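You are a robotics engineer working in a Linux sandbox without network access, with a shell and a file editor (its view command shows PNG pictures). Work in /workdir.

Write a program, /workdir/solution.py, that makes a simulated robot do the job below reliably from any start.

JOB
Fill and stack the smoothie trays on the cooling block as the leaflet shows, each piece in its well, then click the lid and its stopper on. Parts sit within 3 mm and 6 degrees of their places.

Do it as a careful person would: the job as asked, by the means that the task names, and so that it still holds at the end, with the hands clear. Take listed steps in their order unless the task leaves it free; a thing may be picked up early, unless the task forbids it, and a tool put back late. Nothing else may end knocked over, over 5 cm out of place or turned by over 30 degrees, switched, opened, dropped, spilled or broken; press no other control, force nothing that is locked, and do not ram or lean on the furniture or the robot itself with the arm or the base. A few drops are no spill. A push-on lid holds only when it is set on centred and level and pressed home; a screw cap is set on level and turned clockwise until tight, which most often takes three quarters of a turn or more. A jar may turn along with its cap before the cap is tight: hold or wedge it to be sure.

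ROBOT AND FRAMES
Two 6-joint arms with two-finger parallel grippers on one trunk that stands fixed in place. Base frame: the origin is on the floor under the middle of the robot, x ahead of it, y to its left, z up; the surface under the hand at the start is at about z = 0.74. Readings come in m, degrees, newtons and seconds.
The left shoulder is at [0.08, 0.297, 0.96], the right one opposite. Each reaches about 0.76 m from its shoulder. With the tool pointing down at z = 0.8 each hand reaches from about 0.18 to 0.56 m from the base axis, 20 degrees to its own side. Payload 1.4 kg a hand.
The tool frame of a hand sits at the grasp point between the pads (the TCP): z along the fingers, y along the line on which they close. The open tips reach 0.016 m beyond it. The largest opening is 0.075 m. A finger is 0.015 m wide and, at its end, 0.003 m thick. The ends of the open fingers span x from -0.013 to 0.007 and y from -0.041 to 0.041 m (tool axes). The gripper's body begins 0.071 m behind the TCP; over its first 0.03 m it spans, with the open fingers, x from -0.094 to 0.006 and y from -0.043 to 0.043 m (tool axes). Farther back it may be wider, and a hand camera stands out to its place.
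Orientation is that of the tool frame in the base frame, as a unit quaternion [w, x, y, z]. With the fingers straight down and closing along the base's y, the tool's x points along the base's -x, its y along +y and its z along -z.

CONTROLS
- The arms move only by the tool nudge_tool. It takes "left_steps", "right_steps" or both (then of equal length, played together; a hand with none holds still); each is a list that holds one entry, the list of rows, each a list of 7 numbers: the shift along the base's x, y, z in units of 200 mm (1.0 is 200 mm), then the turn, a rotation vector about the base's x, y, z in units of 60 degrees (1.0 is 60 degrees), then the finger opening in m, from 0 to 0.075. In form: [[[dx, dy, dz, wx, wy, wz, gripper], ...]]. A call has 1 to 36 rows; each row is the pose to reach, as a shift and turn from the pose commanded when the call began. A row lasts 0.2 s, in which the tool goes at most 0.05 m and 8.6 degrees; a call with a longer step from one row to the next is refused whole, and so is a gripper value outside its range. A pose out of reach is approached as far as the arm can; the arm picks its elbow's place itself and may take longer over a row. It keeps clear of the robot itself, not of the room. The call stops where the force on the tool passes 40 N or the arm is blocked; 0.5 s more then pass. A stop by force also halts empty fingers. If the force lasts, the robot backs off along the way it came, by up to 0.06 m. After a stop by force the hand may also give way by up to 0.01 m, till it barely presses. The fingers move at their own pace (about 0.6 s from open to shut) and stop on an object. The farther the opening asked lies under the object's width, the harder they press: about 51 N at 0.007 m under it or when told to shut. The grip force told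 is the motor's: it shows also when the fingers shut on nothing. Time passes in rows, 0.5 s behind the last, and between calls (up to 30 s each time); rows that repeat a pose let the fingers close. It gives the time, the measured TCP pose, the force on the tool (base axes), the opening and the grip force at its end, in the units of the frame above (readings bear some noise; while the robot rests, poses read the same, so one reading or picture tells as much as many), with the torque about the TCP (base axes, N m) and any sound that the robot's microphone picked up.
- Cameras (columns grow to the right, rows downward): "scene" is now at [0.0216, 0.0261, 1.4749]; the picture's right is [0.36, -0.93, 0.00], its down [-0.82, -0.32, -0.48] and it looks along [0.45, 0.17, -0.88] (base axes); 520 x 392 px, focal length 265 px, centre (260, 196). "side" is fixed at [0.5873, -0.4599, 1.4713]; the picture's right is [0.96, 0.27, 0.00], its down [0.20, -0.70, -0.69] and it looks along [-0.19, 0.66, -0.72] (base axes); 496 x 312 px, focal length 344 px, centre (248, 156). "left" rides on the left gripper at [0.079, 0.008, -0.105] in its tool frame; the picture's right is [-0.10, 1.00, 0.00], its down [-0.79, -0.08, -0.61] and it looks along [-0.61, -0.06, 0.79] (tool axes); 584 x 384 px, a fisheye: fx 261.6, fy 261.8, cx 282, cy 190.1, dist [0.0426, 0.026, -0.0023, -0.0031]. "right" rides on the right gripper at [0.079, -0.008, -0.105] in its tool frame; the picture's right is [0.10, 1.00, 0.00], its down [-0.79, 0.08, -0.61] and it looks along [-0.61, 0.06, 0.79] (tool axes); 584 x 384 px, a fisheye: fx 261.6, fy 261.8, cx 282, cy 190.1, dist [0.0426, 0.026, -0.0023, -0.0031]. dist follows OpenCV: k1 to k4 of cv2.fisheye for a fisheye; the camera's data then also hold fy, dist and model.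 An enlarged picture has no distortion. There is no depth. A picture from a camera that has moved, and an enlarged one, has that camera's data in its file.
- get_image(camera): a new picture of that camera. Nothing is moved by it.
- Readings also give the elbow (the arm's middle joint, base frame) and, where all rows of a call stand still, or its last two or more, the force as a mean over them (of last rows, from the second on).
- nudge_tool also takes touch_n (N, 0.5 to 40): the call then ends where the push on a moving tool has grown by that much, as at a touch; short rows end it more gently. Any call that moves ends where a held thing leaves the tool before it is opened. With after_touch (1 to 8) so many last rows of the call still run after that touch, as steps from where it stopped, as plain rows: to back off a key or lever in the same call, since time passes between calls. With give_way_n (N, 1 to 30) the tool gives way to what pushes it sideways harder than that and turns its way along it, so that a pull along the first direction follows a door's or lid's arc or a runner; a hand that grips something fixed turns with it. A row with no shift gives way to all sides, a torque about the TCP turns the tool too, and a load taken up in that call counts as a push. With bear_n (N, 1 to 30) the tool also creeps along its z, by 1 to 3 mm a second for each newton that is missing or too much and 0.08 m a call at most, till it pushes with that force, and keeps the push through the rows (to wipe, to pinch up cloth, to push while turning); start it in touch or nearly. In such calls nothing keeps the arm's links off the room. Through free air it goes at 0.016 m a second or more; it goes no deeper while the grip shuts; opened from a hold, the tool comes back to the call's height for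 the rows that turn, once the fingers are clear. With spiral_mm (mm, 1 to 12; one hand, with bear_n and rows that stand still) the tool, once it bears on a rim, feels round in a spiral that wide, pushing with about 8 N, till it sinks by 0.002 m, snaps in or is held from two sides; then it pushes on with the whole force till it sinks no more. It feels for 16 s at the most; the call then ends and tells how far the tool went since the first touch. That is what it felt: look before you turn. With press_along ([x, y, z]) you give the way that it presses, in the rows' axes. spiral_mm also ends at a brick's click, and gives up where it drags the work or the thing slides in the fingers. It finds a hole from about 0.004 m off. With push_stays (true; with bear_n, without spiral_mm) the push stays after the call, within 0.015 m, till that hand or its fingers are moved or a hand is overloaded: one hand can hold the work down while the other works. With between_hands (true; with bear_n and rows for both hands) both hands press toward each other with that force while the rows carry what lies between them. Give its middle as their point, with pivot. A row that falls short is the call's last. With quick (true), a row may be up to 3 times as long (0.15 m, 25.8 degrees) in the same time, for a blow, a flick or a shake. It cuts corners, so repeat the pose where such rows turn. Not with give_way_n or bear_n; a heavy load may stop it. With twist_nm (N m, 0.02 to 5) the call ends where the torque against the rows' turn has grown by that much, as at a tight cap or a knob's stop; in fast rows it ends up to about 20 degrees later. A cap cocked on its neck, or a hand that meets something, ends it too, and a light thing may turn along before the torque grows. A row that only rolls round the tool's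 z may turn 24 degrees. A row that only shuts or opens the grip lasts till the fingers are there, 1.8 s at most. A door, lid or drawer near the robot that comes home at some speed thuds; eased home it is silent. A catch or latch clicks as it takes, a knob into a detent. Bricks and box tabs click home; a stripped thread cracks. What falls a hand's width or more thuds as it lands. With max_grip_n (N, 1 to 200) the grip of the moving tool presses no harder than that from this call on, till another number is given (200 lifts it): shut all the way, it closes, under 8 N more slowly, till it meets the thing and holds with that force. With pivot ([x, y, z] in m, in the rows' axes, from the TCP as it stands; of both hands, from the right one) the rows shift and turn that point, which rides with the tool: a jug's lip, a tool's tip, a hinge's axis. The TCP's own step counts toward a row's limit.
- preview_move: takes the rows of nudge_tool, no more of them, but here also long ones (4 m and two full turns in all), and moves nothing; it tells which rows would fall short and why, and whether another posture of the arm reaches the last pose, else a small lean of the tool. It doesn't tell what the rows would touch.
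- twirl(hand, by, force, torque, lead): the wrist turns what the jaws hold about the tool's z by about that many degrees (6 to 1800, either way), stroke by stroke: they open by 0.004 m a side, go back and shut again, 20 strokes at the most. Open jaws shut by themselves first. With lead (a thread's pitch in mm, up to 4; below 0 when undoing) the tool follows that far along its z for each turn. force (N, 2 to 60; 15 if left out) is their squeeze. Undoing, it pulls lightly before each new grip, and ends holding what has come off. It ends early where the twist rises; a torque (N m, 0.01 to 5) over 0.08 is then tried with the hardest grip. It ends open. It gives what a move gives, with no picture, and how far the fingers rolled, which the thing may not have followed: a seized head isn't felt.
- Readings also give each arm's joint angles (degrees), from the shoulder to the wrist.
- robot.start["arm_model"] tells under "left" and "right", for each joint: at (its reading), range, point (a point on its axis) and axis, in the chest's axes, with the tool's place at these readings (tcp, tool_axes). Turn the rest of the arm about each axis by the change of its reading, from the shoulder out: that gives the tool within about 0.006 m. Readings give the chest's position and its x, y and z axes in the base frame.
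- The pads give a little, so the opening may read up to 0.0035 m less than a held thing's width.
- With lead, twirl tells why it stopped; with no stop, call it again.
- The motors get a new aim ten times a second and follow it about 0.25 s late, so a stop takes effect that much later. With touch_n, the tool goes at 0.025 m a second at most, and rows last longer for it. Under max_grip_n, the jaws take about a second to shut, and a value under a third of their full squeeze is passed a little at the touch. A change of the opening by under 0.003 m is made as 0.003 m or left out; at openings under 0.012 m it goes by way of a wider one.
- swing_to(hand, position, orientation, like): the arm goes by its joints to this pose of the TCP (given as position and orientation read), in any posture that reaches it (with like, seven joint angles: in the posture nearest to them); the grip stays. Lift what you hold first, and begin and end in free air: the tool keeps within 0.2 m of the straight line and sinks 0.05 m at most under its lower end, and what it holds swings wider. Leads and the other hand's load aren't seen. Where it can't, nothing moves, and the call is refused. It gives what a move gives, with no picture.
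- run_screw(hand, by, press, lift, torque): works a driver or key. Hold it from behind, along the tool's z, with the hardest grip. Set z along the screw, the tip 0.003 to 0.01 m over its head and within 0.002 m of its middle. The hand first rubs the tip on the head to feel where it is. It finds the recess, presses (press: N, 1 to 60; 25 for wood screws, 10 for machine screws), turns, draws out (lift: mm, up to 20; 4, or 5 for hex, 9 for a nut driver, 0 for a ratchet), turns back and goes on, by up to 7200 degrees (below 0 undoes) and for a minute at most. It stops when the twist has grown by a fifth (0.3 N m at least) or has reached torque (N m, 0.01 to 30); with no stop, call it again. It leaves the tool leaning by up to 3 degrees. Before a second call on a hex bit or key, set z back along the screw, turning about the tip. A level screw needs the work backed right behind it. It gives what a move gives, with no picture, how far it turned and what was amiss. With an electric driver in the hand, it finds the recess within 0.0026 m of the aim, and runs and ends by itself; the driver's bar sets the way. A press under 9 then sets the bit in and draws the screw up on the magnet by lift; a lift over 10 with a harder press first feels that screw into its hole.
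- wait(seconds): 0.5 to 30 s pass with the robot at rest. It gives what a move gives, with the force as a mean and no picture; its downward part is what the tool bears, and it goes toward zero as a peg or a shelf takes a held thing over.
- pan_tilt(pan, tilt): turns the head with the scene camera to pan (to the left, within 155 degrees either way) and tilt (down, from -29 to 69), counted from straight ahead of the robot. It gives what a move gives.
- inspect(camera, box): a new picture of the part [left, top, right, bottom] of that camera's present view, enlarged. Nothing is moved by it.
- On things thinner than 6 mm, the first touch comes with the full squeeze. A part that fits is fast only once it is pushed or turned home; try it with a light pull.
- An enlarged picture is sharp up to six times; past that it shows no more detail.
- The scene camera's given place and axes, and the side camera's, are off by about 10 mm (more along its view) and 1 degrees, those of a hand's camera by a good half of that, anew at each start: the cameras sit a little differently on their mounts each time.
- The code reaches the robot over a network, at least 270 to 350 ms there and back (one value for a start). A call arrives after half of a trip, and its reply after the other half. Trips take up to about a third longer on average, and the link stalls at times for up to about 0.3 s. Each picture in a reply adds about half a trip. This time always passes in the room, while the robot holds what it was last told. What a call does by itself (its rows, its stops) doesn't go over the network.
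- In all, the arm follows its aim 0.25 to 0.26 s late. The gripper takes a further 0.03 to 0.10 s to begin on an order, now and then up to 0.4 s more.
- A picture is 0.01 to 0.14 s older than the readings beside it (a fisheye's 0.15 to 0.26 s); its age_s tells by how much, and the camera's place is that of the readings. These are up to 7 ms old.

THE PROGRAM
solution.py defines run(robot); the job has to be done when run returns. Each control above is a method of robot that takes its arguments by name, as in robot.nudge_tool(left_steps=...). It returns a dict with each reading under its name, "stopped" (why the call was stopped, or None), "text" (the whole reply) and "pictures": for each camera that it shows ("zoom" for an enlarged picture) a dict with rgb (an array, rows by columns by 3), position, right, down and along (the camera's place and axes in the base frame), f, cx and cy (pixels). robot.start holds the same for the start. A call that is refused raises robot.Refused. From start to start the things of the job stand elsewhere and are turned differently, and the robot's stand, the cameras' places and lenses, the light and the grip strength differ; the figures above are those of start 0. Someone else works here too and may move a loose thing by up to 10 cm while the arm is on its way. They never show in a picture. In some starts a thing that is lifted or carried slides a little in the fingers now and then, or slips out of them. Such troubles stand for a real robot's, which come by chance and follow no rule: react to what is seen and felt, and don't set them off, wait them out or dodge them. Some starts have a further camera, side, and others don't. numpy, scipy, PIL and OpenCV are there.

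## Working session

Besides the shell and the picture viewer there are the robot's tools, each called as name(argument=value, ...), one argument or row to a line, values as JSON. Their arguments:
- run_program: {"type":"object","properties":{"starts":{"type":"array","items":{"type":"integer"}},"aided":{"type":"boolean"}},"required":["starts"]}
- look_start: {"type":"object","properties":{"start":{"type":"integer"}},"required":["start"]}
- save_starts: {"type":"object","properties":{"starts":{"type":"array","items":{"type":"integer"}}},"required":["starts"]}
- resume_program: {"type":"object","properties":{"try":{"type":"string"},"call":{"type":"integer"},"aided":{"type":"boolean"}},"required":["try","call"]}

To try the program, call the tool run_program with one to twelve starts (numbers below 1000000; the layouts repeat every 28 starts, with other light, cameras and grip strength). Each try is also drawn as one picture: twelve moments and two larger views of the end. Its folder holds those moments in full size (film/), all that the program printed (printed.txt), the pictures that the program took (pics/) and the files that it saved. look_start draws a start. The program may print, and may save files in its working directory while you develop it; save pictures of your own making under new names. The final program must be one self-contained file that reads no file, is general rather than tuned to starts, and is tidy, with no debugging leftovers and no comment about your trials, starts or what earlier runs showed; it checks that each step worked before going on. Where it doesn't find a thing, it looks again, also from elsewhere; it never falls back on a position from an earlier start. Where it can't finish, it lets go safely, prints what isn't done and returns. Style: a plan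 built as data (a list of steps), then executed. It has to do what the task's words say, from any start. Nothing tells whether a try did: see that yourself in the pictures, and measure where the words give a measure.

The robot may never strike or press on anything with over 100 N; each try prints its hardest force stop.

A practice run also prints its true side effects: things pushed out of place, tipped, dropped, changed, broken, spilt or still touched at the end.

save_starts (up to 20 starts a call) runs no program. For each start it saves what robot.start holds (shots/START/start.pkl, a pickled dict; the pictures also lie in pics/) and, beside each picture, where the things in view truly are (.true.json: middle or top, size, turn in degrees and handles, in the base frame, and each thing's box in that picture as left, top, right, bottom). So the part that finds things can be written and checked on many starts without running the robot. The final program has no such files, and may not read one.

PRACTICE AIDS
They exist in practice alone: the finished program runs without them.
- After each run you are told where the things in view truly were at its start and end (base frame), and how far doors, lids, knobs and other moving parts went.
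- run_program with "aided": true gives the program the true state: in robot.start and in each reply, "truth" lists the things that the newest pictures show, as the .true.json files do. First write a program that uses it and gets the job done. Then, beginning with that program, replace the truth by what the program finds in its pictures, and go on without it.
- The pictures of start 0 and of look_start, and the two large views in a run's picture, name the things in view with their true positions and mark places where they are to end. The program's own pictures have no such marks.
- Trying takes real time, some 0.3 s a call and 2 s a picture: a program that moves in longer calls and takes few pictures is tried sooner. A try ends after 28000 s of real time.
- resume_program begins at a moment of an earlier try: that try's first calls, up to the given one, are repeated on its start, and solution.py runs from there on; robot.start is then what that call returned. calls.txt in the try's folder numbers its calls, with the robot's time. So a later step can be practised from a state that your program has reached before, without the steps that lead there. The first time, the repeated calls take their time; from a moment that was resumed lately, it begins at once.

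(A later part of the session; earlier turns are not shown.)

```bash
cd /workdir; cat src/h_skills.py src/y_steps.py
```

```text
# ---------------------------------------------------------------- handling

CLEARANCE, HOVER, LET_GO = 0.045, 0.04, 0.0025
SEEKING = np.vstack([0 * X, 0 * X, around(0, 0.0015)[[0, 6, 3, 9]], 0 * X, around(0, 0.0028)[[0, 6, 2, 8, 4, 10]]])
TIPPING, INSET, EASING = 0.006, 0.004, 0.0015
CORNERS = np.array(list(product((1, -1), (1, -1), [0])))
PLAY = {**dict.fromkeys(PIECES, np.array([0.0015, 0.0007, 0.0006, 4 * DEG, 6 * DEG, 6 * DEG])),
        "stopper": np.array([0.003, 0.0007, 0.003, 3 * DEG, 14 * DEG, 6 * DEG]),
        **dict.fromkeys((*TRAYS, "lid"), freedom(0.006, 4, 4))}
TOURS = {"left": [("pink tray", 20), ("yellow tray", 70), ("green tray", -70), ("lid", -40), ("lid", 60)],
         "right": [("lid", -70), ("lid", 0), ("lid", 70)]}
SIGHTING_ERROR = np.diag(freedom(0.0008, 0.2, 0.2) ** 2)


class Worker:
    """The two arms and the head, and what they can do together."""

    def __init__(self, robot):
        self.robot = robot
        self.arms = [Arm(robot, side) for side in ARM_BASES]
        self.room = Room(robot)
        self.ready, self.held, self.step, self.clicked = False, None, None, set()
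        self.start_afresh()

    def start_afresh(self):
        """Forget what was learnt from the tries at the last step."""
        self.tried, self.felt_thin, self.misses, self.correction = [], [], 0, np.zeros(3)

    def get_ready(self):
        """Calibrate the cameras and the arms; an arm once more if a part that it went by was moved meanwhile."""
        for arm in self.arms:
            arm.anchor()
            arm.glide(np.linspace(arm.motors, arm.PARKED[arm.side], 20), 0.042)
            arm.find_mount()
        self.room.survey_flats()
        self.room.level_camera()
        self.survey()
        for arm in self.arms:
            for _ in range(3):
                marks = self.room.all(*dict(TOURS[arm.side]))
                self.calibrate(arm)
                self.survey()
                if all(any(apart(mark.kind, mark.pose, now.pose) < 0.003 for now in self.room.all(mark.kind)) for mark in marks):
                    break
        self.ready = True

    def survey(self):
        """Clear the head's view and look over the table, or with a full hand only at the stack."""
        if self.held:
            self.stand_by()
            self.room.follow_stack()
        else:
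            for arm in self.arms:
                self.park(arm)
            self.room.survey_flats(self.clicked)
            self.room.survey_small()

    def travel(self, arm, goal, terrain, load=(), **options):
        """Go to some joint angles: straight up, well over all that is in the way (a moving arm sags), and straight down."""
        points = np.vstack([hand_points(arm.gap), hand_points(max(arm.opening, arm.gap)), *load])
        line = np.linspace(arm.motors, goal, int(np.abs(goal - arm.motors).max() / DEG) + 2)
        lift = np.zeros(len(line))
        for _ in range(3):
            lift += (terrain.lift_needed(arm.calibration.tool(raised(line, lift)), points) + CLEARANCE).clip(0)
            lift = np.minimum(np.maximum.accumulate(lift), np.maximum.accumulate(lift[::-1])[::-1])
        lift = ndimage.uniform_filter1d(ndimage.maximum_filter1d(lift, 17), 15, mode="nearest")
        path = [raised(line[0], np.linspace(0, lift[0], 8)), raised(line, lift), raised(goal, np.linspace(lift[-1], 0, 8))]
        climb = [0.011 if load else 0.018] * 8
        arm.glide(np.vstack(path), np.r_[climb, [0.04] * len(line), climb], **options)

    def hover(self, arm, pose, load=()):
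        """With the other arm out of the way, go to just over a tool pose and anchor the arm for the fine moves that follow."""
        self.park(next(other for other in self.arms if other is not arm))
        self.travel(arm, raised(arm.calibration.joints(pose), HOVER), Terrain(self.room), load)
        if joint_margin(arm.motors) > 0:
            with suppress(self.robot.Refused):
                arm.anchor()

    def park(self, arm):
        if np.abs(arm.motors - arm.PARKED[arm.side]).max() > 15 * DEG:
            self.travel(arm, arm.PARKED[arm.side], Terrain(self.room), hold=1)

    def vantage(self, arm, place, roll):
        """Joint angles from which the hand camera sees a place well, with the wrist rolled about so."""
        offset = place - ARM_BASES[arm.side]
        azimuth, distance = np.arctan2(offset[1], offset[0]), norm(offset[:2])
        lean, back, rolls = np.array(list(product(np.arange(0, 55, 5) * DEG, np.arange(0, 0.35, 0.02), (roll, roll / 2)))).T
        poses = level(place, azimuth) @ frame(np.outer(-back, X) + 0.095 * Z) @ turn(Y, np.pi - lean) @ turn(Z, rolls)
        joints = arm.calibration.joints(poses)
        seen = (inv(poses @ arm.calibration.mount) @ [*place, 1])[:, :3]
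        off_axis = np.arccos(unit(seen) @ unit(np.array([0, -0.25, 1])))
        return joints[np.argmin(5 * norm(seen, axis=1) + 2 * off_axis ** 2 + 0.3 * lean + 0.3 * np.abs(rolls - roll)
                                + 100 * (joint_margin(joints) < 2 * DEG))]

    def calibrate(self, arm):
        """Learn an arm's errors by looking from several sides at parts that the head has measured."""
        arm.calibration = Calibration(ARM_BASES[arm.side], arm.calibration.mount)
        terrain, cast_known = Terrain(self.room), False
        for kind, roll in TOURS[arm.side]:
            for thing in self.room.all(kind):
                self.travel(arm, self.vantage(arm, thing.place, roll * DEG), terrain)
                view = arm.look(around(thing.place, 0.14))
                if not cast_known:
                    view.cast = arm.camera.cast = cast_like(view, self.room.overview)
                    cast_known = True
                found = Fit(thing.pose, 0, None)
                for shift in (0 * X, *around(0, 0.025)[::2]):
                    if found.support < 0.55:
                        again = fit([view], SHAPES[kind], moved(thing.pose, shift), freedom(0.02, 5, 5), 0.025)
                        found = max(found, again, key=support_of)
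                if found.support > 0.4:
                    arm.calibration.learn(arm.links, inv(view.pose) @ found.pose, thing.pose, SIGHTING_ERROR + 9 * found.covariance)

    def stand_by(self):
        """Take the held thing to the side of the stack."""
        grasp, arm = self.held, self.held.arm
        aside = self.room.top.place - ARM_BASES[arm.side]
        joints = np.array([0, 33, 85, 62, 0, 0]) * DEG
        joints[AZIMUTH] = np.arctan2(aside[1], aside[0]) + (42 if arm.side == "left" else -42) * DEG
        joints[ROLL] = arm.motors[ROLL]
        terrain, points = Terrain(self.room), np.vstack([hand_points(arm.gap), grasp.load])
        lift = terrain.lift_needed(arm.calibration.tool(joints), points) + 0.025
        self.travel(arm, raised(joints, max(lift, 0)), terrain, [grasp.load])

    def sight(self, arm, thing, other_views=()):
        """A resting thing's pose as the arm's own camera sees it."""
        room, shape = self.room, SHAPES[thing.kind]
        view = arm.look(around(thing.place, shape.radius + 0.024))
        if thing.kind in SMALL:
            shift = room.spotted(room.without_walls(view, thing.place), thing)
            thing.pose = thing.pose if shift is None else moved(thing.pose, shift)
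            may_lie_flat = thing.kind not in LONG or all(norm(thing.place - place) > 0.018 for place in self.felt_thin)
            found = resting_pose([view, *other_views], thing, room.floors(thing.place), may_lie_flat)
            if found.support < (0.55 if shift is None else 0.35):
                room.phantoms.append((thing.kind, thing.place))
                raise Setback(f"the {thing.kind} is no longer where it was")
        else:
            found = fit([view], shape, thing.pose, freedom(0.004, 0.7, 1), 0.008)
            if found.support < (0.22 if thing is room.top else 0.35):
                raise Setback(f"the {thing.kind} does not look as it did")
        return room.top_up(found.pose) if thing.kind in PIECES else found.pose

    def check_hold(self):
        """Measure with the hand camera how the held thing lies in the fingers. Returns the view."""
        grasp, arm, kind = self.held, self.held.arm, self.held.thing.kind
        place = transform(arm.tool, grasp.point)
        view = arm.look(around(place, SHAPES[kind].radius + 0.015))
        if kind in PIECES:
            self.room.without_walls(view, place)
        eye, view.pose = view.pose, inv(arm.tool) @ view.pose
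        found = fit([view], SHAPES[kind], inv(grasp.hold), PLAY[kind], 0.006 if kind in SMALL else 0.012)
        if found.support < 0.3:
            grasp.onward = None
            raise Setback(f"the {kind} is not in the hand as it should be")
        grasp.hold, view.pose = inv(found.pose), eye
        return view

    def watch_hold(self):
        """Measure with the head where the held tray or lid is, which also takes up what the arm is off by."""
        self.check_hold()
        grasp, thing = self.held, self.held.thing
        expected = grasp.arm.tool @ inv(grasp.hold)
        view = self.room.look(around(expected[:3, 3] - 0.015 * Z, 0.125))
        found = fit([view], SHAPES[thing.kind], expected, freedom(0.003, 1, 1.5, KNOWN_HEIGHT if thing.kind == "lid" else 0.002), 0.008)
        if found.support > 0.25:
            grasp.hold = inv(found.pose) @ grasp.arm.tool
        return view, grasp.arm.tool @ inv(grasp.hold)

    def choose(self, things, seat):
        """The handiest grasp on any of some things."""
        grasps = []
        for thing in sorted(things, key=lambda thing: norm(thing.place - self.room.top.place)):
            terrain, tries = Terrain(self.room, thing), sum(norm(pose[:3, 3] - thing.place) < 0.03 for pose in self.tried)
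            for arm in self.arms:
                grasps.append(best_grasp(arm, terrain, thing, seat, self.tried))
                grasps[-1].cost += 2 * tries
                if grasps[-1].cost < 2.5:
                    return grasps[-1]
        best = min(grasps, key=lambda grasp: grasp.cost)
        if np.isinf(best.cost):
            raise Setback(f"no {best.thing.kind} is within reach")
        return best

    def choose_roughly(self, things, seat):
        """A first grasp on things seen from afar, which may lie higher than they seem to."""
        for _ in range(3):
            with suppress(Setback):
                return self.choose(things, seat)
            for thing in things:
                thing.pose = moved(thing.pose, 0.006 * unit(self.room.eye[:3, 3] - thing.place))
        return self.choose(things, seat)

    def approach(self, grasp, seat):
        """Hover over a thing and look at it again from close by, till the grasp planned from there holds good."""
        room, thing, failed = self.room, grasp.thing, self.tried
        head_views = [room.without_walls(room.look(around(thing.place, 0.03)), thing.place)] if thing.kind in SMALL else []
        head_views = [view for view in head_views if room.spotted(view, thing) is not None]
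        for attempt in range(4):
            arm, planned, grasp.arm.opening = grasp.arm, grasp, grasp.opening
            self.tried = [*failed, planned.pose]
            self.hover(arm, planned.pose)
            thing.pose = self.sight(arm, thing, head_views)
            grasp = best_grasp(arm, Terrain(self.room, thing), thing, seat, failed, planned.pose, 1 + 2 * attempt)
            shift, spin = difference(grasp.pose, planned.pose)
            if grasp.cost > planned.cost + 10:
                grasp = self.choose([thing], seat)
            elif norm(shift) < 0.012 and norm(spin) < (20 + 5 * attempt) * DEG:
                return grasp
        raise Setback(f"no steady grasp was found for the {thing.kind}")

    def grip_fault(self, grasp):
        """What the shut fingers' gap and force show to be amiss. A long piece on its side looks flat, but is thinner."""
        arm, thing = grasp.arm, grasp.thing
        if thing.kind == "stopper" and arm.gap > 0.016:
            grasp.width, grasp.onward = FLANGE_WIDTH, None
        if abs(arm.gap + 0.0015 - grasp.width) > (0.0022 if thing.kind in TRAYS else 0.005) or arm.grip_force < 2 * NO_GRIP:
            return f"the fingers did not close on the {thing.kind}"
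        if thing.kind in LONG and tilt_of(thing.pose) < 10 * DEG and arm.gap < 0.0178 < grasp.width:
            self.felt_thin.append(thing.place)
            return f"the {thing.kind} lies on its side"
        return None

    def pick(self, grasp, seat):
        grasp = self.approach(grasp, seat)
        arm, thing, grip = grasp.arm, grasp.thing, GRIPS[grasp.thing.kind]
        arm.opening = grasp.opening
        arm.poise(grasp.pose, grip.point, 0.019)
        arm.settle(moved(grasp.pose, 0.017 * Z), grip.point, 0.0025, rounds=3)
        if arm.settle(grasp.pose, grip.point, 0.001, rounds=3) > 0.004:
            arm.rise(0.02)
            raise Setback(f"the fingers did not get round the {thing.kind}")
        arm.settle(grasp.pose, grip.point, 0.001, rounds=2)
        arm.shut(grip.force, max(grasp.width + 0.002 * (tilt_of(thing.pose) > 15 * DEG), grip.width))
        if fault := self.grip_fault(grasp):
            arm.open(grasp.opening)
            arm.rise(0.02)
            raise Setback(fault)
        grasp.hold = grasp.hold @ frame((transform(inv(grasp.pose) @ arm.tool, grip.point) - grip.point) * [1, 0, 1])
        self.held, self.felt_thin, arm.clicked = grasp, [], False
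        self.room.things.remove(thing)
        arm.rise(0.02)
        if thing.kind not in SMALL:
            self.draw_clear()
        self.check_hold()

    def draw_clear(self):
        """Draw the held tray or lid away from the stack, if it is so close beside it that it could be caught on the way up."""
        grasp, arm = self.held, self.held.arm
        shifts = np.vstack([0 * X, *(around(0, reach) for reach in (0.012, 0.025, 0.04))])
        joints = shifted(arm.motors, shifts)
        poses = arm.calibration.tool(joints)
        load = transform(inv(self.room.top.pose) @ poses, grasp.load)
        gaps = np.where(load[..., 2] < 0, (np.abs(load[..., :2]) - RIM_HALF).max(-1), np.inf).min(-1)
        costs = Terrain(self.room).crowding(poses, np.vstack([hand_points(arm.gap), grasp.load])) + 5 * norm(shifts, axis=1)
        best = np.argmin(costs + 40 * (0.02 - gaps).clip(0) + 2 * norm(difference(poses, arm.tool)[1], axis=1))
        if gaps[0] < min(0.02, gaps[best]) and not self.room.on_stack(grasp.thing):
            grasp.pose, grasp.thing.pose = moved(grasp.pose, shifts[best]), moved(grasp.thing.pose, shifts[best])
            arm.glide(np.linspace(arm.motors, joints[best], 4), 0.005)

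    def handiest(self, goals, costs=0):
        """The best of some goal poses for the held thing, unless it has shifted so in the fingers that none will do."""
        grasp = self.held
        poses = moved(goals @ grasp.hold, LET_GO * (grasp.thing.kind in PIECES) * Z)
        costs = costs + pose_costs(grasp.arm, Terrain(self.room), poses, grasp.opening)
< truncated lines 266-272 >
..."Take the held thing to just over the handiest of some goal poses, and return that one."""
        grasp, goal = self.held, self.handiest(goals, costs)
        self.hover(grasp.arm, goal @ grasp.hold, [grasp.load])
        return goal

    def lower(self, goal, height, tolerance, rounds=5, foot=(0, 0, 0)):
        """Creep until the held thing, or a given point of it, is at a height over its goal. Returns the miss."""
        grasp = self.held
        radius = max(SHAPES[grasp.thing.kind].radius, 0.02)
        return grasp.arm.settle(moved(goal @ grasp.hold, height * Z), transform(inv(grasp.hold), foot), tolerance, rounds, radius)

    def release(self):
        grasp, self.held = self.held, None
        self.room.things.append(Thing(grasp.thing.kind, grasp.arm.tool @ inv(grasp.hold)))
        grasp.arm.open(grasp.opening)
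        grasp.arm.rise(0.018)

    def set_down(self):
        """Put the held part where the left arm can take it well."""
        grasp, thing, self.held.onward = self.held, self.held.thing, None
        goal = self.carry(*relay_poses(grasp, self.room))
        self.room.relays.append((goal[:3, 3], np.cross(goal[:3, :3] @ np.cross(thing.pose[2, :3], Z), Z)))
        with suppress(Setback):
            self.check_hold()
        grasp.arm.poise(goal @ grasp.hold, grasp.point, 0.012)
        self.lower(goal, 0.002 * (thing.kind != "stopper"), 0.0015, rounds=3)
        self.release()

    def put_back(self):
        """Let go of the held thing where it was taken."""
        grasp, arm = self.held, self.held.arm
        self.hover(arm, grasp.pose, [grasp.load])
        arm.poise(grasp.pose, TIPS, 0.005)
        self.release()

    def aim(self, seat):
        """A seat's pose as the holding hand's camera sees it."""
        top, arm = self.room.top, self.held.arm
        seen = inv(arm.calibration.camera(arm.links)) @ self.sight(arm, top)
        arm.calibration.learn(arm.links, seen, top.pose, 2 * SIGHTING_ERROR)
        self.check_hold()
        return arm.calibration.camera(arm.links) @ seen @ inv(top.pose) @ seat

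    def fill(self, seat):
        """Lay the held piece into its well, with the fingertips kept just clear of the well's ridge."""
        grasp, arm, miss = self.held, self.held.arm, 0
        for height, tolerance, rounds in ((0.007, 0.002, 2), (LET_GO, 0.0009, 4), (LET_GO, 0.0009, 6)):
            goal = moved(self.aim(seat), self.correction)
            self.handiest(seat[None])
            shift, spin = difference(goal @ grasp.hold, arm.tool)
            if norm(shift) > 0.02 or norm(spin) > 5 * DEG:
                arm.poise(goal @ grasp.hold, grasp.point, 0.013)
            ridge = WELL_RIDGE_Z - WELL_FLOOR_Z - drop_of(grasp.thing.kind, np.eye(4))
            clear = ridge + 0.0025 - transform(grasp.hold, np.vstack(finger_solids(arm.gap)))[:, 2].min()
            miss = self.lower(goal, max(height, clear) + 0.0012 * (miss > 1.5), tolerance, rounds) / tolerance
        self.misses += 1
        if miss > 3:
            raise Setback(f"the {grasp.thing.kind} did not get down into its well")
        self.release()

    def nest(self, seat):
        """Dip a corner of the held tray or lid into the rim below, draw it against that rim's walls and lay it level."""
        grasp, arm, kind, top = self.held, self.held.arm, self.held.thing.kind, self.room.top
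        view, pose = self.watch_hold()
        view.hidden = view.cover([np.vstack(BODIES[kind])], pose)
        below = fit([view], SHAPES[top.kind], top.pose, freedom(0.003, 0.1, 1, 0.0003), 0.004)
        if below.support < 0.2 or norm(difference(below.pose, top.pose)[0]) > 0.005:
            raise Setback(f"the {top.kind} is no longer where it was")
        corner = CORNERS[np.argsort(-CORNERS @ grasp.hold[:3, 3])[self.misses % 2]]
        self.misses += 1
        foot = corner * [*RIM_HALF - WALL, 0] - drop_of(kind, np.eye(4)) * Z
        tipped = seat @ frame(foot, rotation(np.cross(Z, corner * TIPPING / [*2 * RIM_HALF, 1]))) @ frame(-foot)
        outward = seat[:3, :3] @ corner
        arm.poise(tipped @ grasp.hold, transform(inv(grasp.hold), foot), 0.017)
        self.lower(moved(tipped, -INSET * outward), 0.010, 0.002, 3, foot)
        self.watch_hold()
        self.lower(moved(tipped, -INSET * outward), FOOT[kind] - 0.004, 0.001, 4, foot)
        self.lower(tipped, FOOT[kind] - 0.004, 0.001, 1, foot)
        arm.push(arm.motors, transform(inv(grasp.hold), foot), 1.6 * outward)
        shift = (transform(arm.tool @ inv(grasp.hold), foot) - transform(seat, foot)) * [1, 1, 0]
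        target = moved(seat, shift) @ grasp.hold
        arm.push(arm.calibration.joints(target), TIPS, outward - 6 * Z)
        return target, outward

    def stack(self, seat):
        """Nest the held tray, and ease it back from the walls to the middle of the rim below."""
        grasp, arm = self.held, self.held.arm
        target, outward = self.nest(seat)
        arm.push(arm.calibration.joints(target), TIPS, 0 * Z)
        self.lower(moved(arm.tool @ inv(grasp.hold), -EASING * outward), 0.001, 0.0005, 4)
        self.release()

    def click_home(self, target):
        """Press the held part down till it clicks."""
        grasp, kind = self.held, self.held.thing.kind
        grasp.arm.press(target, grasp.point)
        if not grasp.arm.clicked:
            grasp.arm.rise(0.015)
            raise Setback(f"the {kind} did not click")
        self.clicked.add(kind)

    def centre(self):
        """Draw the clicked lid back over the middle of the block, since nesting pushes the trays to one side of their play."""
        grasp, room = self.held, self.room
        lid, goal = moved(room.top.pose, LID_HOME * Z), grasp.arm.tool @ inv(grasp.hold)
        for _ in range(6):
            found = fit([room.look(around(lid[:3, 3], 0.125))], SHAPES["lid"], lid, freedom(0.003, 0.1, 1, KNOWN_HEIGHT), 0.005)
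            lid, miss = found.pose, (room.block_place - found.pose[:3, 3]) * [1, 1, 0]
            if found.support < 0.25 or not 0.0006 < norm(miss) < 0.007:
                break
            goal = moved(goal, 0.8 * miss)
            self.lower(goal, 0.001, 0.0004, 3)

    def close(self, seat):
        self.click_home(self.nest(seat)[0])
        self.centre()
        self.release()

    def sight_hole(self, goal):
        """The mouth of the lid's hole, measured in the same close view as the held stopper."""
        view, grasp = self.check_hold(), self.held
        stopper = view.cover(BODIES["stopper"], grasp.arm.tool @ inv(grasp.hold))
        view.hidden |= ndimage.binary_dilation(stopper, iterations=6)
        return fit([view], KNOB, goal, freedom(0.002, 0.1, 0.01), 0.003).pose

    def plug(self, seat):
        """Put the held stopper's peg into the lid's hole, aiming a little differently after each miss, and press it home."""
        grasp, arm, goal, peg = self.held, self.held.arm, self.aim(seat), FOOT["stopper"]
        for _ in range(4):
            arm.poise(goal @ grasp.hold, grasp.point, peg + 0.010)
            self.lower(goal, peg + 0.004, 0.0015, 3, -peg * Z)
            aside = SEEKING[self.misses % len(SEEKING)] - arm.drift(grasp.point, 0.002)
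            self.misses += 1
            goal = self.sight_hole(goal)
            self.lower(moved(goal, aside), peg + 0.002, 0.0004, 8, -peg * Z)
            arm.dip()
            goal = self.sight_hole(goal)
            tip = transform(inv(goal) @ arm.tool @ inv(grasp.hold), -peg * Z)
            if tip[2] < -0.0022 or arm.clicked:
                self.click_home(goal @ grasp.hold)
                return self.release()
            arm.rise(0.012)
        raise Setback("the stopper missed its hole")

    def recover(self):
        """After a setback: get the arms in hand again, and open any fingers that have nothing left to hold."""
        grasp = self.held
        if grasp and grasp.arm.clicked:
            self.clicked.add(grasp.thing.kind)
            self.held = None
        elif grasp:
            grasp.arm.rest(hold=5)
            if grasp.arm.gap < max(0.3 * grasp.width, grasp.width - 0.008) or grasp.arm.grip_force < NO_GRIP:
                self.held = None
        for arm in self.arms:
            if arm.shut_from and not self.held:
                arm.open(arm.shut_from)
            arm.back_off()

    def leave(self):
        """Put back what is held and take the hands away."""
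        for _ in range(3):
            with suppress(Setback, self.robot.Refused):
                self.recover()
                if self.held:
                    self.put_back()
        for arm in self.arms:
            with suppress(Setback, self.robot.Refused):
                self.park(arm)

    def is_done(self, step, was_done):
        room = self.room
        if step.action != "fill":
            return step.part in (room.stacked if step.action == "stack" else self.clicked)
        if step.onto != room.top.kind:
            return step.onto in room.stacked
        strictness = 0 if was_done else max(1 - 0.2 * self.misses, 0.2)
        return was_done if room.covered else room.sits(step.part, seat_of(step, room.top.pose), strictness)

    def search(self, kind):
        """Look for a missing part with the head turned other ways, then with the hand cameras behind the stack."""
        room, found = self.room, self.room.search(kind)
        for arm, way in product(self.arms, around(0, 0.13)[::3]) if kind in SMALL else ():
            if not found:
                place = (room.top.place + way) * [1, 1, 0] + BOARD_Z * Z
                self.survey()
                self.travel(arm, raised(self.vantage(arm, place, 0), 0.13), Terrain(room))
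                seen = room.find_small(arm.look(around(place, 0.15)), expected=True)
                found = [thing for thing in seen if thing.kind == kind and thing.support > SURE and norm(thing.place - place) < 0.16]
        room.things = distinct(found + room.things)
        return [thing for thing in found if thing in room.things]

    def look_into_stack(self):
        """Look behind the top tray's walls, where the head does not see, with a hand camera."""
        room, arm = self.room, self.arms[0]
        for roll in (-90, 90):
            self.travel(arm, self.vantage(arm, room.top.place + 0.02 * Z, roll * DEG), Terrain(room))
            found = distinct(room.find_on_stack(arm.look(around(room.top.place, 0.115)))[1])
            room.things += [thing for thing in found if all(norm(thing.place - other.place) > 0.019 for other in room.all(*PIECES))]

    def fetch(self, plan, todo):
        """Pick up the part for the next step, but before that any piece that lies astray on the stack."""
        room, top = self.room, self.room.top
        seats = {step: seat_of(step, top.pose) for step in plan if step.onto == top.kind}
        taken = [(step.part, seat[:3, 3]) for step, seat in seats.items() if step.well and step not in todo]

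        def loose(kinds, support):
            return [thing for thing in room.all(*kinds) if thing.support > support
                    and not any(kind == thing.kind and norm(thing.place - place) < 0.012 for kind, place in taken)]

        missing = any(len(loose([kind], SURE)) < sum(step.part == kind for step in todo) for kind in PIECES)
        if missing and top.kind in TRAYS and not room.covered:
            self.look_into_stack()
        things = [] if room.covered else list(filter(room.on_stack, loose(PIECES, SURE)))[:1]
        if things:
            self.step = min((step for step in seats if step in todo and step.part == things[0].kind),
                            key=lambda step: norm(seats[step][:3, 3] - things[0].place), default=None)
            miss = (things[0].place - seats.get(self.step, top.pose)[:3, 3])
            if norm(miss) < 0.005:
                self.correction = (self.correction - miss * [0.4, 0.4, 0]).clip(-0.0015, 0.0015)
        else:
            self.step, kind = todo[0], todo[0].part
            things = (loose([kind], SURE) or self.search(kind) or loose([kind], LIKELY))[:sum(step.part == kind for step in todo)]
            if not things:
                raise Setback(f"no {kind} is in sight")
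        self.pick(self.choose_roughly(things, seats.get(self.step)), seats.get(self.step))

    def attempt(self, plan, todo):
        """One try at getting on with the steps that are still to do."""
        if not self.held:
            self.fetch(plan, todo)
            if not self.room.top.support:
                self.survey()
        self.held.tries += 1
        if self.room.askew and self.held.thing.kind not in SMALL:
            self.set_down()
        elif self.held.onward and self.held.tries <= 3:
            seats = turned_copies(self.step.part, seat_of(self.step, self.room.top.pose))
            getattr(self, self.step.action)(self.carry(seats))
        elif self.held.thing.kind in TRAYS:
            self.put_back()
        else:
            self.set_down()

# ---------------------------------------------------------------- the plan

# What the leaflet shows in each tray's wells, from the bottom tray up.
FILLINGS = {
    "yellow tray": {"long 1": "date", "long 2": "date", "middle": "banana", "round 1": "banana", "round 2": "banana"},
    "green tray": {"long 1": "nut", "long 2": "nut", "middle": "apricot", "round 1": "banana", "round 2": "banana"},
    "pink tray": {"long 1": "date", "long 2": "date", "middle": "banana", "round 1": "apricot", "round 2": "apricot"},
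}
TRIES = 18


def make_plan():
    plan, below = [], "block"
    for tray, filling in FILLINGS.items():
        plan += [Step("stack", tray, below, None)] + [Step("fill", piece, tray, well) for well, piece in filling.items()]
        below = tray
    return plan + [Step("close", "lid", below, None), Step("plug", "stopper", "lid", None)]


def describe(step):
    return f"{step.part} in the {step.onto} ({step.well})" if step.well else f"{step.part} on the {step.onto}"


def carry_out(worker, plan):
    """Work through the plan, looking before every try at what is done. Returns the steps that are left."""
    todo, tries = plan, Counter()
    while todo and tries[todo[0]] <= TRIES:
        try:
            worker.recover()
            if not worker.ready:
                worker.get_ready()
            worker.survey()
            if not worker.held:
                todo = [step for step in plan if not worker.is_done(step, step not in todo)]
            if todo and not tries[todo[0]]:
                worker.start_afresh()
            if todo and tries[todo[0]] < TRIES:
                worker.attempt(plan, todo)
        except (Setback, ValueError, worker.robot.Refused) as setback:
            print(f"{describe(todo[0])}: {setback}")
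        tries.update(todo[:1])
    return todo


def run(robot):
    worker = Worker(robot)
    left = [describe(step) for step in carry_out(worker, make_plan())] + ["a level stack"] * worker.room.askew
    worker.leave()
    print("Not done: " + "; ".join(left) if left else "All steps are done.")
```

```bash
cd /workdir; cat src/f_room.py
```

```text
# ---------------------------------------------------------------- finding things

SURE, LIKELY = 0.42, 0.35
IN_A_WELL = freedom(0.004, 0.3, 10, 0.0003)

# The lid's single outline tells its distance poorly, so its height is taken from what it lies on or is held by.
LID_TOPS = (TABLE_Z + LID_HEIGHT, USUAL_TOP["lid"], USUAL_TOP["block"] + sum(RISE.values()))
KNOWN_HEIGHT = 0.00005


@dataclass(eq=False)
class Thing:
    """support: how well the pictures bear its pose out; 0 where the pose is only reckoned."""
    kind: str
    pose: np.ndarray
    support: float = 0.0

    @property
    def place(self):
        return self.pose[:3, 3]

    @property
    def middle(self):
        return transform(self.pose, SHAPES[self.kind].middle)


def small_things(view, kinds, z, table_edge, expected=False):
    """The patches in a view that have the colour and about the outline of a small part with its middle at height z.

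    A part that is expected there may be half hidden. Else the stopper has to stand alone, unlike a patch in a cloth's pattern.
    A patch counts for less if its outline is soft, as that of a shadow or of reflected light is.
    """
    height, width = view.hidden.shape
    pixels = np.stack(np.meshgrid(np.arange(width), np.arange(height)), -1)
    points, usable = view.on_plane(pixels, z), ~view.hidden & (view.on_plane(pixels, TABLE_Z)[..., 0] > table_edge)
    scale = view.scale(points[height // 2, width // 2])
    rgb = cv2.GaussianBlur(view.rgb, (0, 0), min(0.0013 * scale, 2.5))
    tone, window = chroma(rgb) - view.cast, np.ones((max(int(0.005 * scale) | 1, 3),) * 2, np.uint8)
    contrast = cv2.morphologyEx(np.log(rgb + 8), cv2.MORPH_GRADIENT, window).max(-1)
    rival = np.min([colour_distance(tone, colour) for colour in ("grey", "wood")], 0).clip(0, 1.7)
    found = []
    for kind in kinds:
        shape, clearing = SHAPES[kind], 0.022 if kind == "stopper" and not expected else 0.008
        like = (colour_distance(tone, shape.colour) < rival) & usable
        density = cv2.GaussianBlur(like.astype(np.float32), (0, 0), 0.007 * scale)
        peaks = (density == ndimage.maximum_filter(density, int(0.025 * scale) | 1)) & (density > 0.4) & (density < 0.99)
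        patch, outline = points[like], like & ~ndimage.binary_erosion(like)
        for centre in points[peaks]:
            for _ in range(3):
                near = patch[norm(patch - centre, axis=1) < 1.2 * shape.radius + 0.003]
                centre = near.mean(0) if len(near) else centre
            if len(near) < 10 or view.shows(view.project(around(centre, 0.012))).mean() < (0.55 if expected else 1):
                continue
            along = np.linalg.eigh(np.cov(near[:, :2].T))[1][:, 1]
            pose = level(centre - shape.middle, np.arctan2(along[1], along[0]))
            covered = view.cover(shape.solids, pose)
            nearby = (norm(patch - centre, axis=1) < shape.radius + clearing).sum()
            overlap = (covered & like).sum() / (nearby + (covered & ~like).sum() - 0.5 * expected * (covered & view.hidden).sum())
            steps = contrast[outline][norm(points[outline] - centre, axis=1) < 1.2 * shape.radius + 0.003]
            if overlap > 0.25 and len(steps):
                found.append(Thing(kind, pose, overlap * min(np.percentile(steps, 15) / 0.13, 1)))
    return found


def distinct(things):
    kept = []
    for thing in sorted(things, key=support_of, reverse=True):
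        if all(norm(thing.place - other.place) > 0.019 for other in kept):
            kept.append(thing)
    return kept


def drop_of(kind, poses):
    """How far a part's lowest point lies under its origin."""
    return -(poses[..., 2, :3] @ np.vstack(BODIES[kind]).T).min(-1)


def well_seat(tray_pose, well, kind):
    return tray_pose @ frame((*WELLS[well], WELL_FLOOR_Z + drop_of(kind, np.eye(4))))


def around(place, radius):
    return circle(radius, 0, count=12)[0] + place


def apart(kind, pose, other):
    """How far a part's outskirts move between two poses."""
    shift, spin = difference(pose, other)
    return norm(shift) + SHAPES[kind].radius * norm(spin)


def resting_pose(views, thing, floors, may_lie_flat):
    """Fit a small part, lying flat on one of the floors if the pictures allow that, else toppled or leaning."""
    kind, shape = thing.kind, SHAPES[thing.kind]

    def best(places, turns, floors, loose, reach):
        starts = [frame(views[0].on_plane(views[0].project(place), floor + drop_of(kind, axes) + axes[2, :3] @ shape.middle), axes[:3, :3])
                  @ frame(-shape.middle) for place, axes, floor in product(places, turns, floors)]
        return max((fit(views, shape, start, loose, reach, slack=0.003) for start in starts), key=support_of)

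    upright = turn(Z, yaw_of(thing.pose))
    flat = best([thing.middle], [upright], floors, freedom(0.01, 0.3, 20, 0.002 if kind == "stopper" else 0.0007), 0.008)
    if may_lie_flat and flat.support > (0.66 if len(floors) == 1 else 0.72):
        return flat
    places = [thing.middle, transform(flat.pose, shape.middle)]
    sides = [upright @ turn(Z, yaw * DEG) @ turn(X, tilt * DEG)
             for yaw, tilt in product(range(0, 360, 24 if kind in ROUND else 180), TOPPLED_REST[kind])]
    toppled = best(places, sides, [np.mean(floors)], freedom(0.005, 3, 15, 0.001 + np.std(floors)), 0.006)
    if not may_lie_flat:
        return toppled
    slopes = upright @ frame(axes=rotation([0 * X, *around(0, 25 * DEG)[::3]]))
    leaning = best(places[1:], [*slopes, thing.pose, toppled.pose], [min(floors) + 0.002], freedom(0.005, 12, 20, 0.003), 0.005)
    doubts = [(flat, 0), (toppled, 0.045), (leaning, 0.16 if len(floors) == 1 else 0.07)]
    return max(doubts, key=lambda entry: entry[0].support - entry[1])[0]


def flat_pose(view, kind, guesses):
    """Fit the block, a tray or the lid from some rough poses that lie near each other, leaning if need be."""
    shape, near = SHAPES[kind], freedom(0.01, 3, 3, 0.015)
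    found = max((fit([view], shape, guess, near, 0.008) for guess in guesses), key=support_of)
    for spin in around(0, 14 * DEG)[::3] @ guesses[0][:3, :3].T:
        if found.support < 0.55:
            leaning = fit([view], shape, moved(guesses[0], spin=spin), freedom(0.02, 10, 8), 0.02)
            found = max(found, leaning, key=support_of)
    for _ in range(2):
        found = max(found, fit([view], shape, found.pose, near, 0.008), key=support_of)
    for z in LID_TOPS if kind == "lid" else ():
        if np.abs(corner_heights(found.pose) - z).max() < 0.004:
            lying = level(view.on_plane(view.project(found.pose[:3, 3]), z), yaw_of(found.pose))
            return found._replace(pose=fit([view], shape, lying, freedom(0.002, 0.1, 1, KNOWN_HEIGHT), 0.003).pose)
    return found


def holder_in(view, board):
    """The stopper's wooden ring, told from the wooden board by its dark hole."""
    cell = 0.001
    rgb, points = from_above(view, board[:3, 3], 0.17, BOARD_Z + 0.008, cell)
    radii = norm(np.mgrid[-13:14, -13:14], axis=0)
    ring = ((radii > 6.5) & (radii < 10.8)).astype(np.float32)
    match = np.pad(cv2.matchTemplate(rgb.mean(-1), ring, cv2.TM_CCOEFF_NORMED), 13)
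    match *= cv2.blur(view.likeness(rgb, "wood"), (15, 15)) > 0.5
    best = np.unravel_index(match.argmax(), match.shape)
    return [Thing("holder", level(points[best] - 0.004 * Z), match[best])] if match[best] > 0.45 else []


def corner_heights(pose):
    return transform(pose, box((*-RIM_HALF, 0), (*RIM_HALF, 0)))[..., 2]


def nested(thing, base):
    """Whether a tray lies level in the rim of the part below it."""
    offset = inv(base.pose @ frame(RISE[thing.kind] * Z)) @ thing.pose
    return np.abs(corner_heights(offset)).max() < 0.0025 and norm(offset[:2, 3]) < 0.12


class Room:
    """What stands where on the table, as the head camera sees it."""

    def __init__(self, robot):
        self.robot, self.camera = robot, Camera(robot, "scene")
        self.things, self.stacked, self.block_top = [], ["block"], USUAL_TOP["block"]
        self.board, self.block_place, self.overview, self.stack_view = None, None, None, None
        self.misalignment, self.relays, self.phantoms = np.eye(4), [], []
        self.turn_head(*HEAD_POSES[0])

    def turn_head(self, pan, tilt):
        self.robot.pan_tilt(pan=pan, tilt=tilt)
        self.head = camera_pose(self.robot.get_image(camera="scene")["pictures"]["scene"])

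    @property
    def eye(self):
        return self.head @ self.misalignment

    def look(self, points):
        return self.camera.look(self.eye, points)

    def without_leaflet(self, view):
        """Blank out the leaflet in a view, since its pictures look like the parts."""
        view.hidden = view.cover(LEAFLET[3:], frame(self.board[:3, 3]))
        return view

    def without_walls(self, view, place):
        """Blank out those walls of the stack that stand between a view's camera and a place."""
        pose = self.top.pose
        eye, spot = transform(inv(pose), [view.pose[:3, 3], place])
        for axis, side in product((0, 1), (1, -1)):
            if (side * eye[axis] > RIM_HALF[axis]) != (side * spot[axis] > RIM_HALF[axis]):
                low = np.r_[-RIM_HALF, TABLE_Z - pose[2, 3]]
                low[axis] = RIM_HALF[axis] - WALL
                view.hidden |= view.cover([tile * [side, side, 1] for tile in tiles(low, (*RIM_HALF, 0.0015))], pose)
        return view

    def all(self, *kinds):
        return [thing for thing in self.things if thing.kind in kinds]

    def the(self, kind):
        if not self.all(kind):
            raise Setback(f"the {kind} is not in sight")
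        return self.all(kind)[0]

    @property
    def top(self):
        return self.the(self.stacked[-1])

    @property
    def stack_height(self):
        return self.block_top + sum(RISE[kind] for kind in self.stacked)

    @property
    def askew(self):
        """Whether the stack stands too high, as it does when one of its trays has been knocked out of the rim below."""
        return any(corner_heights(top.pose).max() > self.stack_height + 0.003 for top in self.all(self.stacked[-1]))

    @property
    def covered(self):
        """Whether a tray or the lid lies on the stack without being part of it."""
        return any(self.on_stack(flat) for flat in self.all(*RISE) if flat is not self.top)

    def level_camera(self):
        """Correct the camera's height and tilt so that the rims lie level at their known heights."""
        rims = self.all("block", *TRAYS)
        corners = transform(np.array([rim.pose for rim in rims]), box((*-RIM_HALF, 0), (*RIM_HALF, 0)))
        heights = np.array([[USUAL_TOP[rim.kind]] for rim in rims])

        def correction(values):
            return moved(self.eye, values[0] * Z, (*values[1:], 0)) @ inv(self.eye)

        def errors(values):
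            return (transform(correction(values), corners)[..., 2] - heights).ravel() / 0.0005

        values = np.zeros(3)
        for loss in ("soft_l1", "cauchy"):
            values = least_squares(errors, values, loss=loss, x_scale=0.01).x
        self.misalignment = inv(self.head) @ correction(values) @ self.eye
        self.things = []

    def flat_guesses(self, kind, view):
        """Rough poses for the block, a tray or the lid, the likeliest first."""
        shape, stack_z = SHAPES[kind], USUAL_TOP["block"] + sum(RISE[part] for part in {kind, *self.stacked})
        guesses = [thing.pose for thing in self.all(kind)]
        if kind == "lid":
            guesses += [pose for top in self.all(self.stacked[-1]) for pose in lid_guesses(view, top.place, 0.22, stack_z)]
            guesses += [] if kind in self.stacked else lid_guesses(view, (0.45, 0.1), 0.5, USUAL_TOP[kind])
        else:
            depth = BLOCK_HEIGHT if kind == "block" else TRAY_HEIGHT
            for z in {stack_z} if kind in self.stacked else {stack_z, USUAL_TOP[kind]}:
                guesses += [match_box(view, pixels, z, depth)[0] for pixels in blobs(view.mask(shape.colour))[:2]]

        def merit(found):
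            return found.support * view.shows(view.project(samples(view, shape, found.pose)[0])).mean()

        rough = [fit([view], shape, guess, freedom(0.01, 1.5, 5, 0.006), 0.012) for guess in guesses]
        return [found.pose for found in sorted(rough, key=merit, reverse=True) if merit(found) > 0.1]

    def find_flat(self, kind, view):
        """Find the block, a tray or the lid in a view, and refine it in a closer one unless it stands as before."""
        known = self.all(kind)
        if known and known[0].support:
            again = fit([view], SHAPES[kind], known[0].pose, freedom(0.003, 0.1, 2, 0.0003), 0.004)
            if again.support > 0.3 and apart(kind, again.pose, known[0].pose) < 0.0015:
                return known
        guesses = self.flat_guesses(kind, view)
        for guess in guesses[:2]:
            close = self.without_leaflet(self.look(around(guess[:3, 3], 0.125)))
            found = flat_pose(close, kind, [guess] + [other for other in guesses if 0 < norm((other - guess)[:3, 3]) < 0.02])
            if found.support > 0.4:
                half_turn = any(found.pose[:3, 0] @ thing.pose[:3, 0] < 0 for thing in known)
                return [Thing(kind, found.pose @ turn(Z, np.pi * half_turn), found.support)]
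        return []

    def find_board(self):
        """Find the board that holds the pieces."""
        rgb, points = from_above(self.overview, (0.5, 0.0), 0.45, BOARD_Z, 0.003)
        wood = ndimage.binary_closing(self.overview.likeness(rgb, "wood") > 0.5)
        patches = [patch for patch in blobs(wood) if len(patch) > 2000]
        if patches:
            patch = min(patches, key=lambda patch: patch[:, 1].mean())
            centre, sides, degrees = cv2.minAreaRect(points[patch[:, 1], patch[:, 0], :2].astype(np.float32))
            if self.board is None or norm(np.sort(sides)[::-1] - 2 * BOARD_HALF) < 0.012:
                self.board = level((*centre, BOARD_Z), (degrees + 90 * (sides[0] < sides[1])) * DEG)
        if self.board is None:
            raise Setback("the board with the pieces is not in sight")

    @property
    def boards(self):
        """The poses and half sizes of the pieces' board and of the trays' board beside it."""
        return [(self.board, BOARD_HALF), (moved(self.board, TRAY_BOARD_OFFSET), TRAY_BOARD_HALF)]

    @property
    def table_edge(self):
        return self.board[0, 3] - BOARD_HALF[0] - BOARD_TO_TABLE_EDGE

    def floors(self, place):
        """The heights of the surfaces that a small part at this place may rest on."""
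        heights = [TABLE_Z]
        slabs = [(pose, half, 0) for pose, half in self.boards]
        slabs += [(thing.pose, RIM_HALF, FLOOR_Z[thing.kind]) for thing in self.all(*FLOOR_Z)]
        slabs += [(lid.pose, -0.015, KNOB_HEIGHT - 0.003) for lid in self.all("lid")]
        for pose, half, floor in slabs:
            local = transform(inv(pose), place)[:2]
            inside = (half - np.abs(local)).min()
            if inside > -0.035:
                heights = heights * int(inside < 0.015) + [transform(pose, (*local, floor))[2]]
        return [height for height in heights if abs(height + 0.01 - place[2]) < 0.035] or heights

    def top_up(self, pose):
        """Of a piece's two look-alike poses the one whose top faces up or, if it is toppled, the way that it fell."""
        fall = self.board[:3, :2] @ (transform(inv(self.board), pose[:3, 3])[:2] / BOARD_HALF) ** 5
        for place, way in self.relays:
            fall = way if norm(place - pose[:3, 3]) < 0.03 else fall
        return pose @ turn(X, np.pi * (pose[:3, 2] @ (fall if tilt_of(pose) > TOPPLED else Z) < 0))

    def find_small(self, view, expected=False):
        """The small parts in a view, other than those on the stack; less is made of one that a hand looked for in vain."""
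        top, hidden = self.top, view.hidden
        view.hidden = (hidden | view.cover(LEAFLET[int(expected):], frame(self.board[:3, 3]))
                       | view.cover([box((*-RIM_HALF - 0.002, TABLE_Z - top.place[2]), (*RIM_HALF + 0.002, 0))], top.pose))
        found, view.hidden = small_things(view, SMALL, BOARD_Z + 0.008, self.table_edge, expected), hidden
        for thing in found:
            height = np.mean(self.floors(thing.place)).clip(0, BOARD_Z + LID_HEIGHT) + drop_of(thing.kind, thing.pose)
            thing.pose[:3, 3] = view.on_plane(view.project(thing.place), height)
            in_vain = sum(kind == thing.kind and norm(place - thing.place) < 0.025 for kind, place in self.phantoms)
            thing.support -= max(thing.support - LIKELY, 0) * (1 - 0.35 ** in_vain)
        return found

    def spotted(self, view, thing):
        """How far from its supposed place a view shows a small part, if it shows it near there."""
        found = small_things(view, [thing.kind], thing.middle[2], self.table_edge, expected=True)
        near = [other for other in found if norm(other.middle - thing.middle) < 0.021]
        return distinct(near)[0].middle - thing.middle if near else None

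    def find_on_stack(self, view):
        """The pose of the stack's top in a view, and the small parts on it: those in a well, and any that show beside them."""
        top, found = self.top, []
        again = fit([view], SHAPES[top.kind], top.pose, freedom(0.003, 1, 2, KNOWN_HEIGHT if top.kind == "lid" else None), 0.004)
        pose = again.pose if again.support > 0.25 else top.pose
        view.hidden = hidden = view.hidden | ~view.cover([box((*-RIM_HALF + WALL, 0), (*RIM_HALF - WALL, 0))], pose)
        for well in WELLS if top.kind in TRAYS else ():
            middle = transform(pose, around((*WELLS[well], WELL_FLOOR_Z + 0.012), 0.005))
            kind = min(PIECES, key=lambda kind: np.median(view.unlikeness(view.sample(view.project(middle)[None]), kind)))
            piece = fit([view], SHAPES[kind], well_seat(pose, well, kind), IN_A_WELL, 0.005)
            if piece.support > LIKELY and well.startswith("long") == (kind in LONG):
                found.append(Thing(kind, piece.pose, 1 + piece.support))
        seated = view.cover([transform(thing.pose, 1.12 * BODIES[thing.kind][0]) for thing in found])
        view.hidden, kinds = hidden | seated, {"block": (), "lid": ("stopper",)}.get(top.kind, PIECES)
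        found += small_things(view, kinds, pose[2, 3] + FLOOR_Z[top.kind] + 0.009, self.table_edge, expected=True)
        view.hidden = hidden
        return pose, found

    def on_stack(self, thing):
        local = transform(inv(self.top.pose), thing.place)
        return (np.abs(local[:2]) < RIM_HALF).all() and local[2] > WELL_FLOOR_Z

    def sits(self, kind, seat, strictness):
        """Whether a piece of this kind lies flat in its seat on top of the stack; in doubt a closer look decides.

        With a strictness of 0 it only has to be in place; towards 1 it also needs room to slide as the stack is built.
        """
        def fits(view):
            found = fit([view], SHAPES[kind], seat, IN_A_WELL, 0.005)
            shift, spin = difference(found.pose, seat)
            return (found.support > (0.38 if strictness else 0.32) and norm(shift) < 0.0023 - 0.0011 * strictness
                    and (kind in ROUND or abs(spin[2]) < (9 - 3 * strictness) * DEG))

        there = any(norm(thing.place - seat[:3, 3]) < 0.012 for thing in self.all(kind))
        return there and (fits(self.stack_view) or fits(self.look(around(seat[:3, 3], 0.03))))

    def follow_stack(self):
        """Find the top of the stack again, and move along with it what is known to lie on it."""
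        top = self.top
        for found in self.find_flat(top.kind, self.look(around(top.place, 0.25))):
            motion, top.support = found.pose @ inv(top.pose), found.support
            for thing in list(filter(self.on_stack, self.things)):
                thing.pose = motion @ thing.pose

    def survey_flats(self, clicked=()):
        """With the arms out of the way, find the trays, the lid and the stack's top. A tray that stands askew has to come off again."""
        view = self.overview = self.look(box((0.24, -0.4, TABLE_Z), (0.75, 0.84, BOARD_Z + TRAY_HEIGHT)))
        if self.board is None:
            pixels = view.project(TABLE_FRONT)
            view.cast = self.camera.cast = commonest_tone(chroma(view.sample(pixels[None])[0][view.shows(pixels)]), view.cast)
        self.find_board()
        self.without_leaflet(view)
        flats = [thing for kind in RISE if kind not in self.stacked for thing in self.find_flat(kind, view)]
        top = [Thing(thing.kind, thing.pose) for thing in self.all(self.stacked[-1])]
        over = [thing for thing, base in product(flats, top) if norm(thing.place - base.place) < 0.1]
        if over and (nested(over[0], top[0]) if over[0].kind in TRAYS else over[0].kind in clicked):
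            self.stacked.append(over[0].kind)
            self.things = flats
        else:
            self.things = flats + (top if over else self.find_flat(self.stacked[-1], view) or top)
        for block in self.all("block"):
            self.block_place, self.block_top = block.place, corner_heights(block.pose).max()
        if self.stacked[-1] in TRAYS and self.askew and not self.covered:
            upper = self.the(self.stacked.pop())
            self.things.append(Thing(self.stacked[-1], level((*upper.place[:2], self.stack_height), yaw_of(upper.pose))))

    def survey_small(self):
        """Find the pieces, the stopper and its holder: on the board, and wherever else one seems to lie."""
        found = [thing for thing in distinct(self.find_small(self.overview)) if thing.support > LIKELY]
        views = [self.look(box((-0.13, -0.2, 0), (0.13, 0.2, 0)) + self.board[:3, 3] + ahead * X) for ahead in (-0.09, 0.11)]
        holders = [holder for view in views for holder in holder_in(view, self.board)]
        for place in [thing.place for thing in found] + [place for place, _ in self.relays[-1:]]:
            if not any(view.shows(view.project(around(place, 0.02))).all() for view in views):
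                views.append(self.look(around(place, 0.13)))
        for thing in found:
            thing.support *= 0.6
        self.stack_view = self.look(around(self.top.place - 0.01 * Z, 0.115))
        self.top.pose, on_stack = self.find_on_stack(self.stack_view)
        found += holders + [thing for view in views for thing in self.find_small(view)] + on_stack
        self.things += distinct([thing for thing in found if thing.support > LIKELY])

    def search(self, kind):
        """Look for a part all over the table, patch by patch and with the head turned other ways."""
        best = []
        for pan, tilt in HEAD_POSES[::-1]:
            self.turn_head(pan, tilt)
            found = []
            for left, top in product((0, 150, 300), (30, 180)) if kind in SMALL else ():
                found += self.find_small(self.camera.enlarge(self.eye, (left, top, left + 220, top + 166)))
            if kind not in SMALL:
                found += self.find_flat(kind, self.without_leaflet(self.camera.enlarge(self.eye, (0, 0, 520, 392))))
            best = distinct([thing for thing in found if thing.kind == kind and thing.support > SURE])[:1] or best
        return best
```

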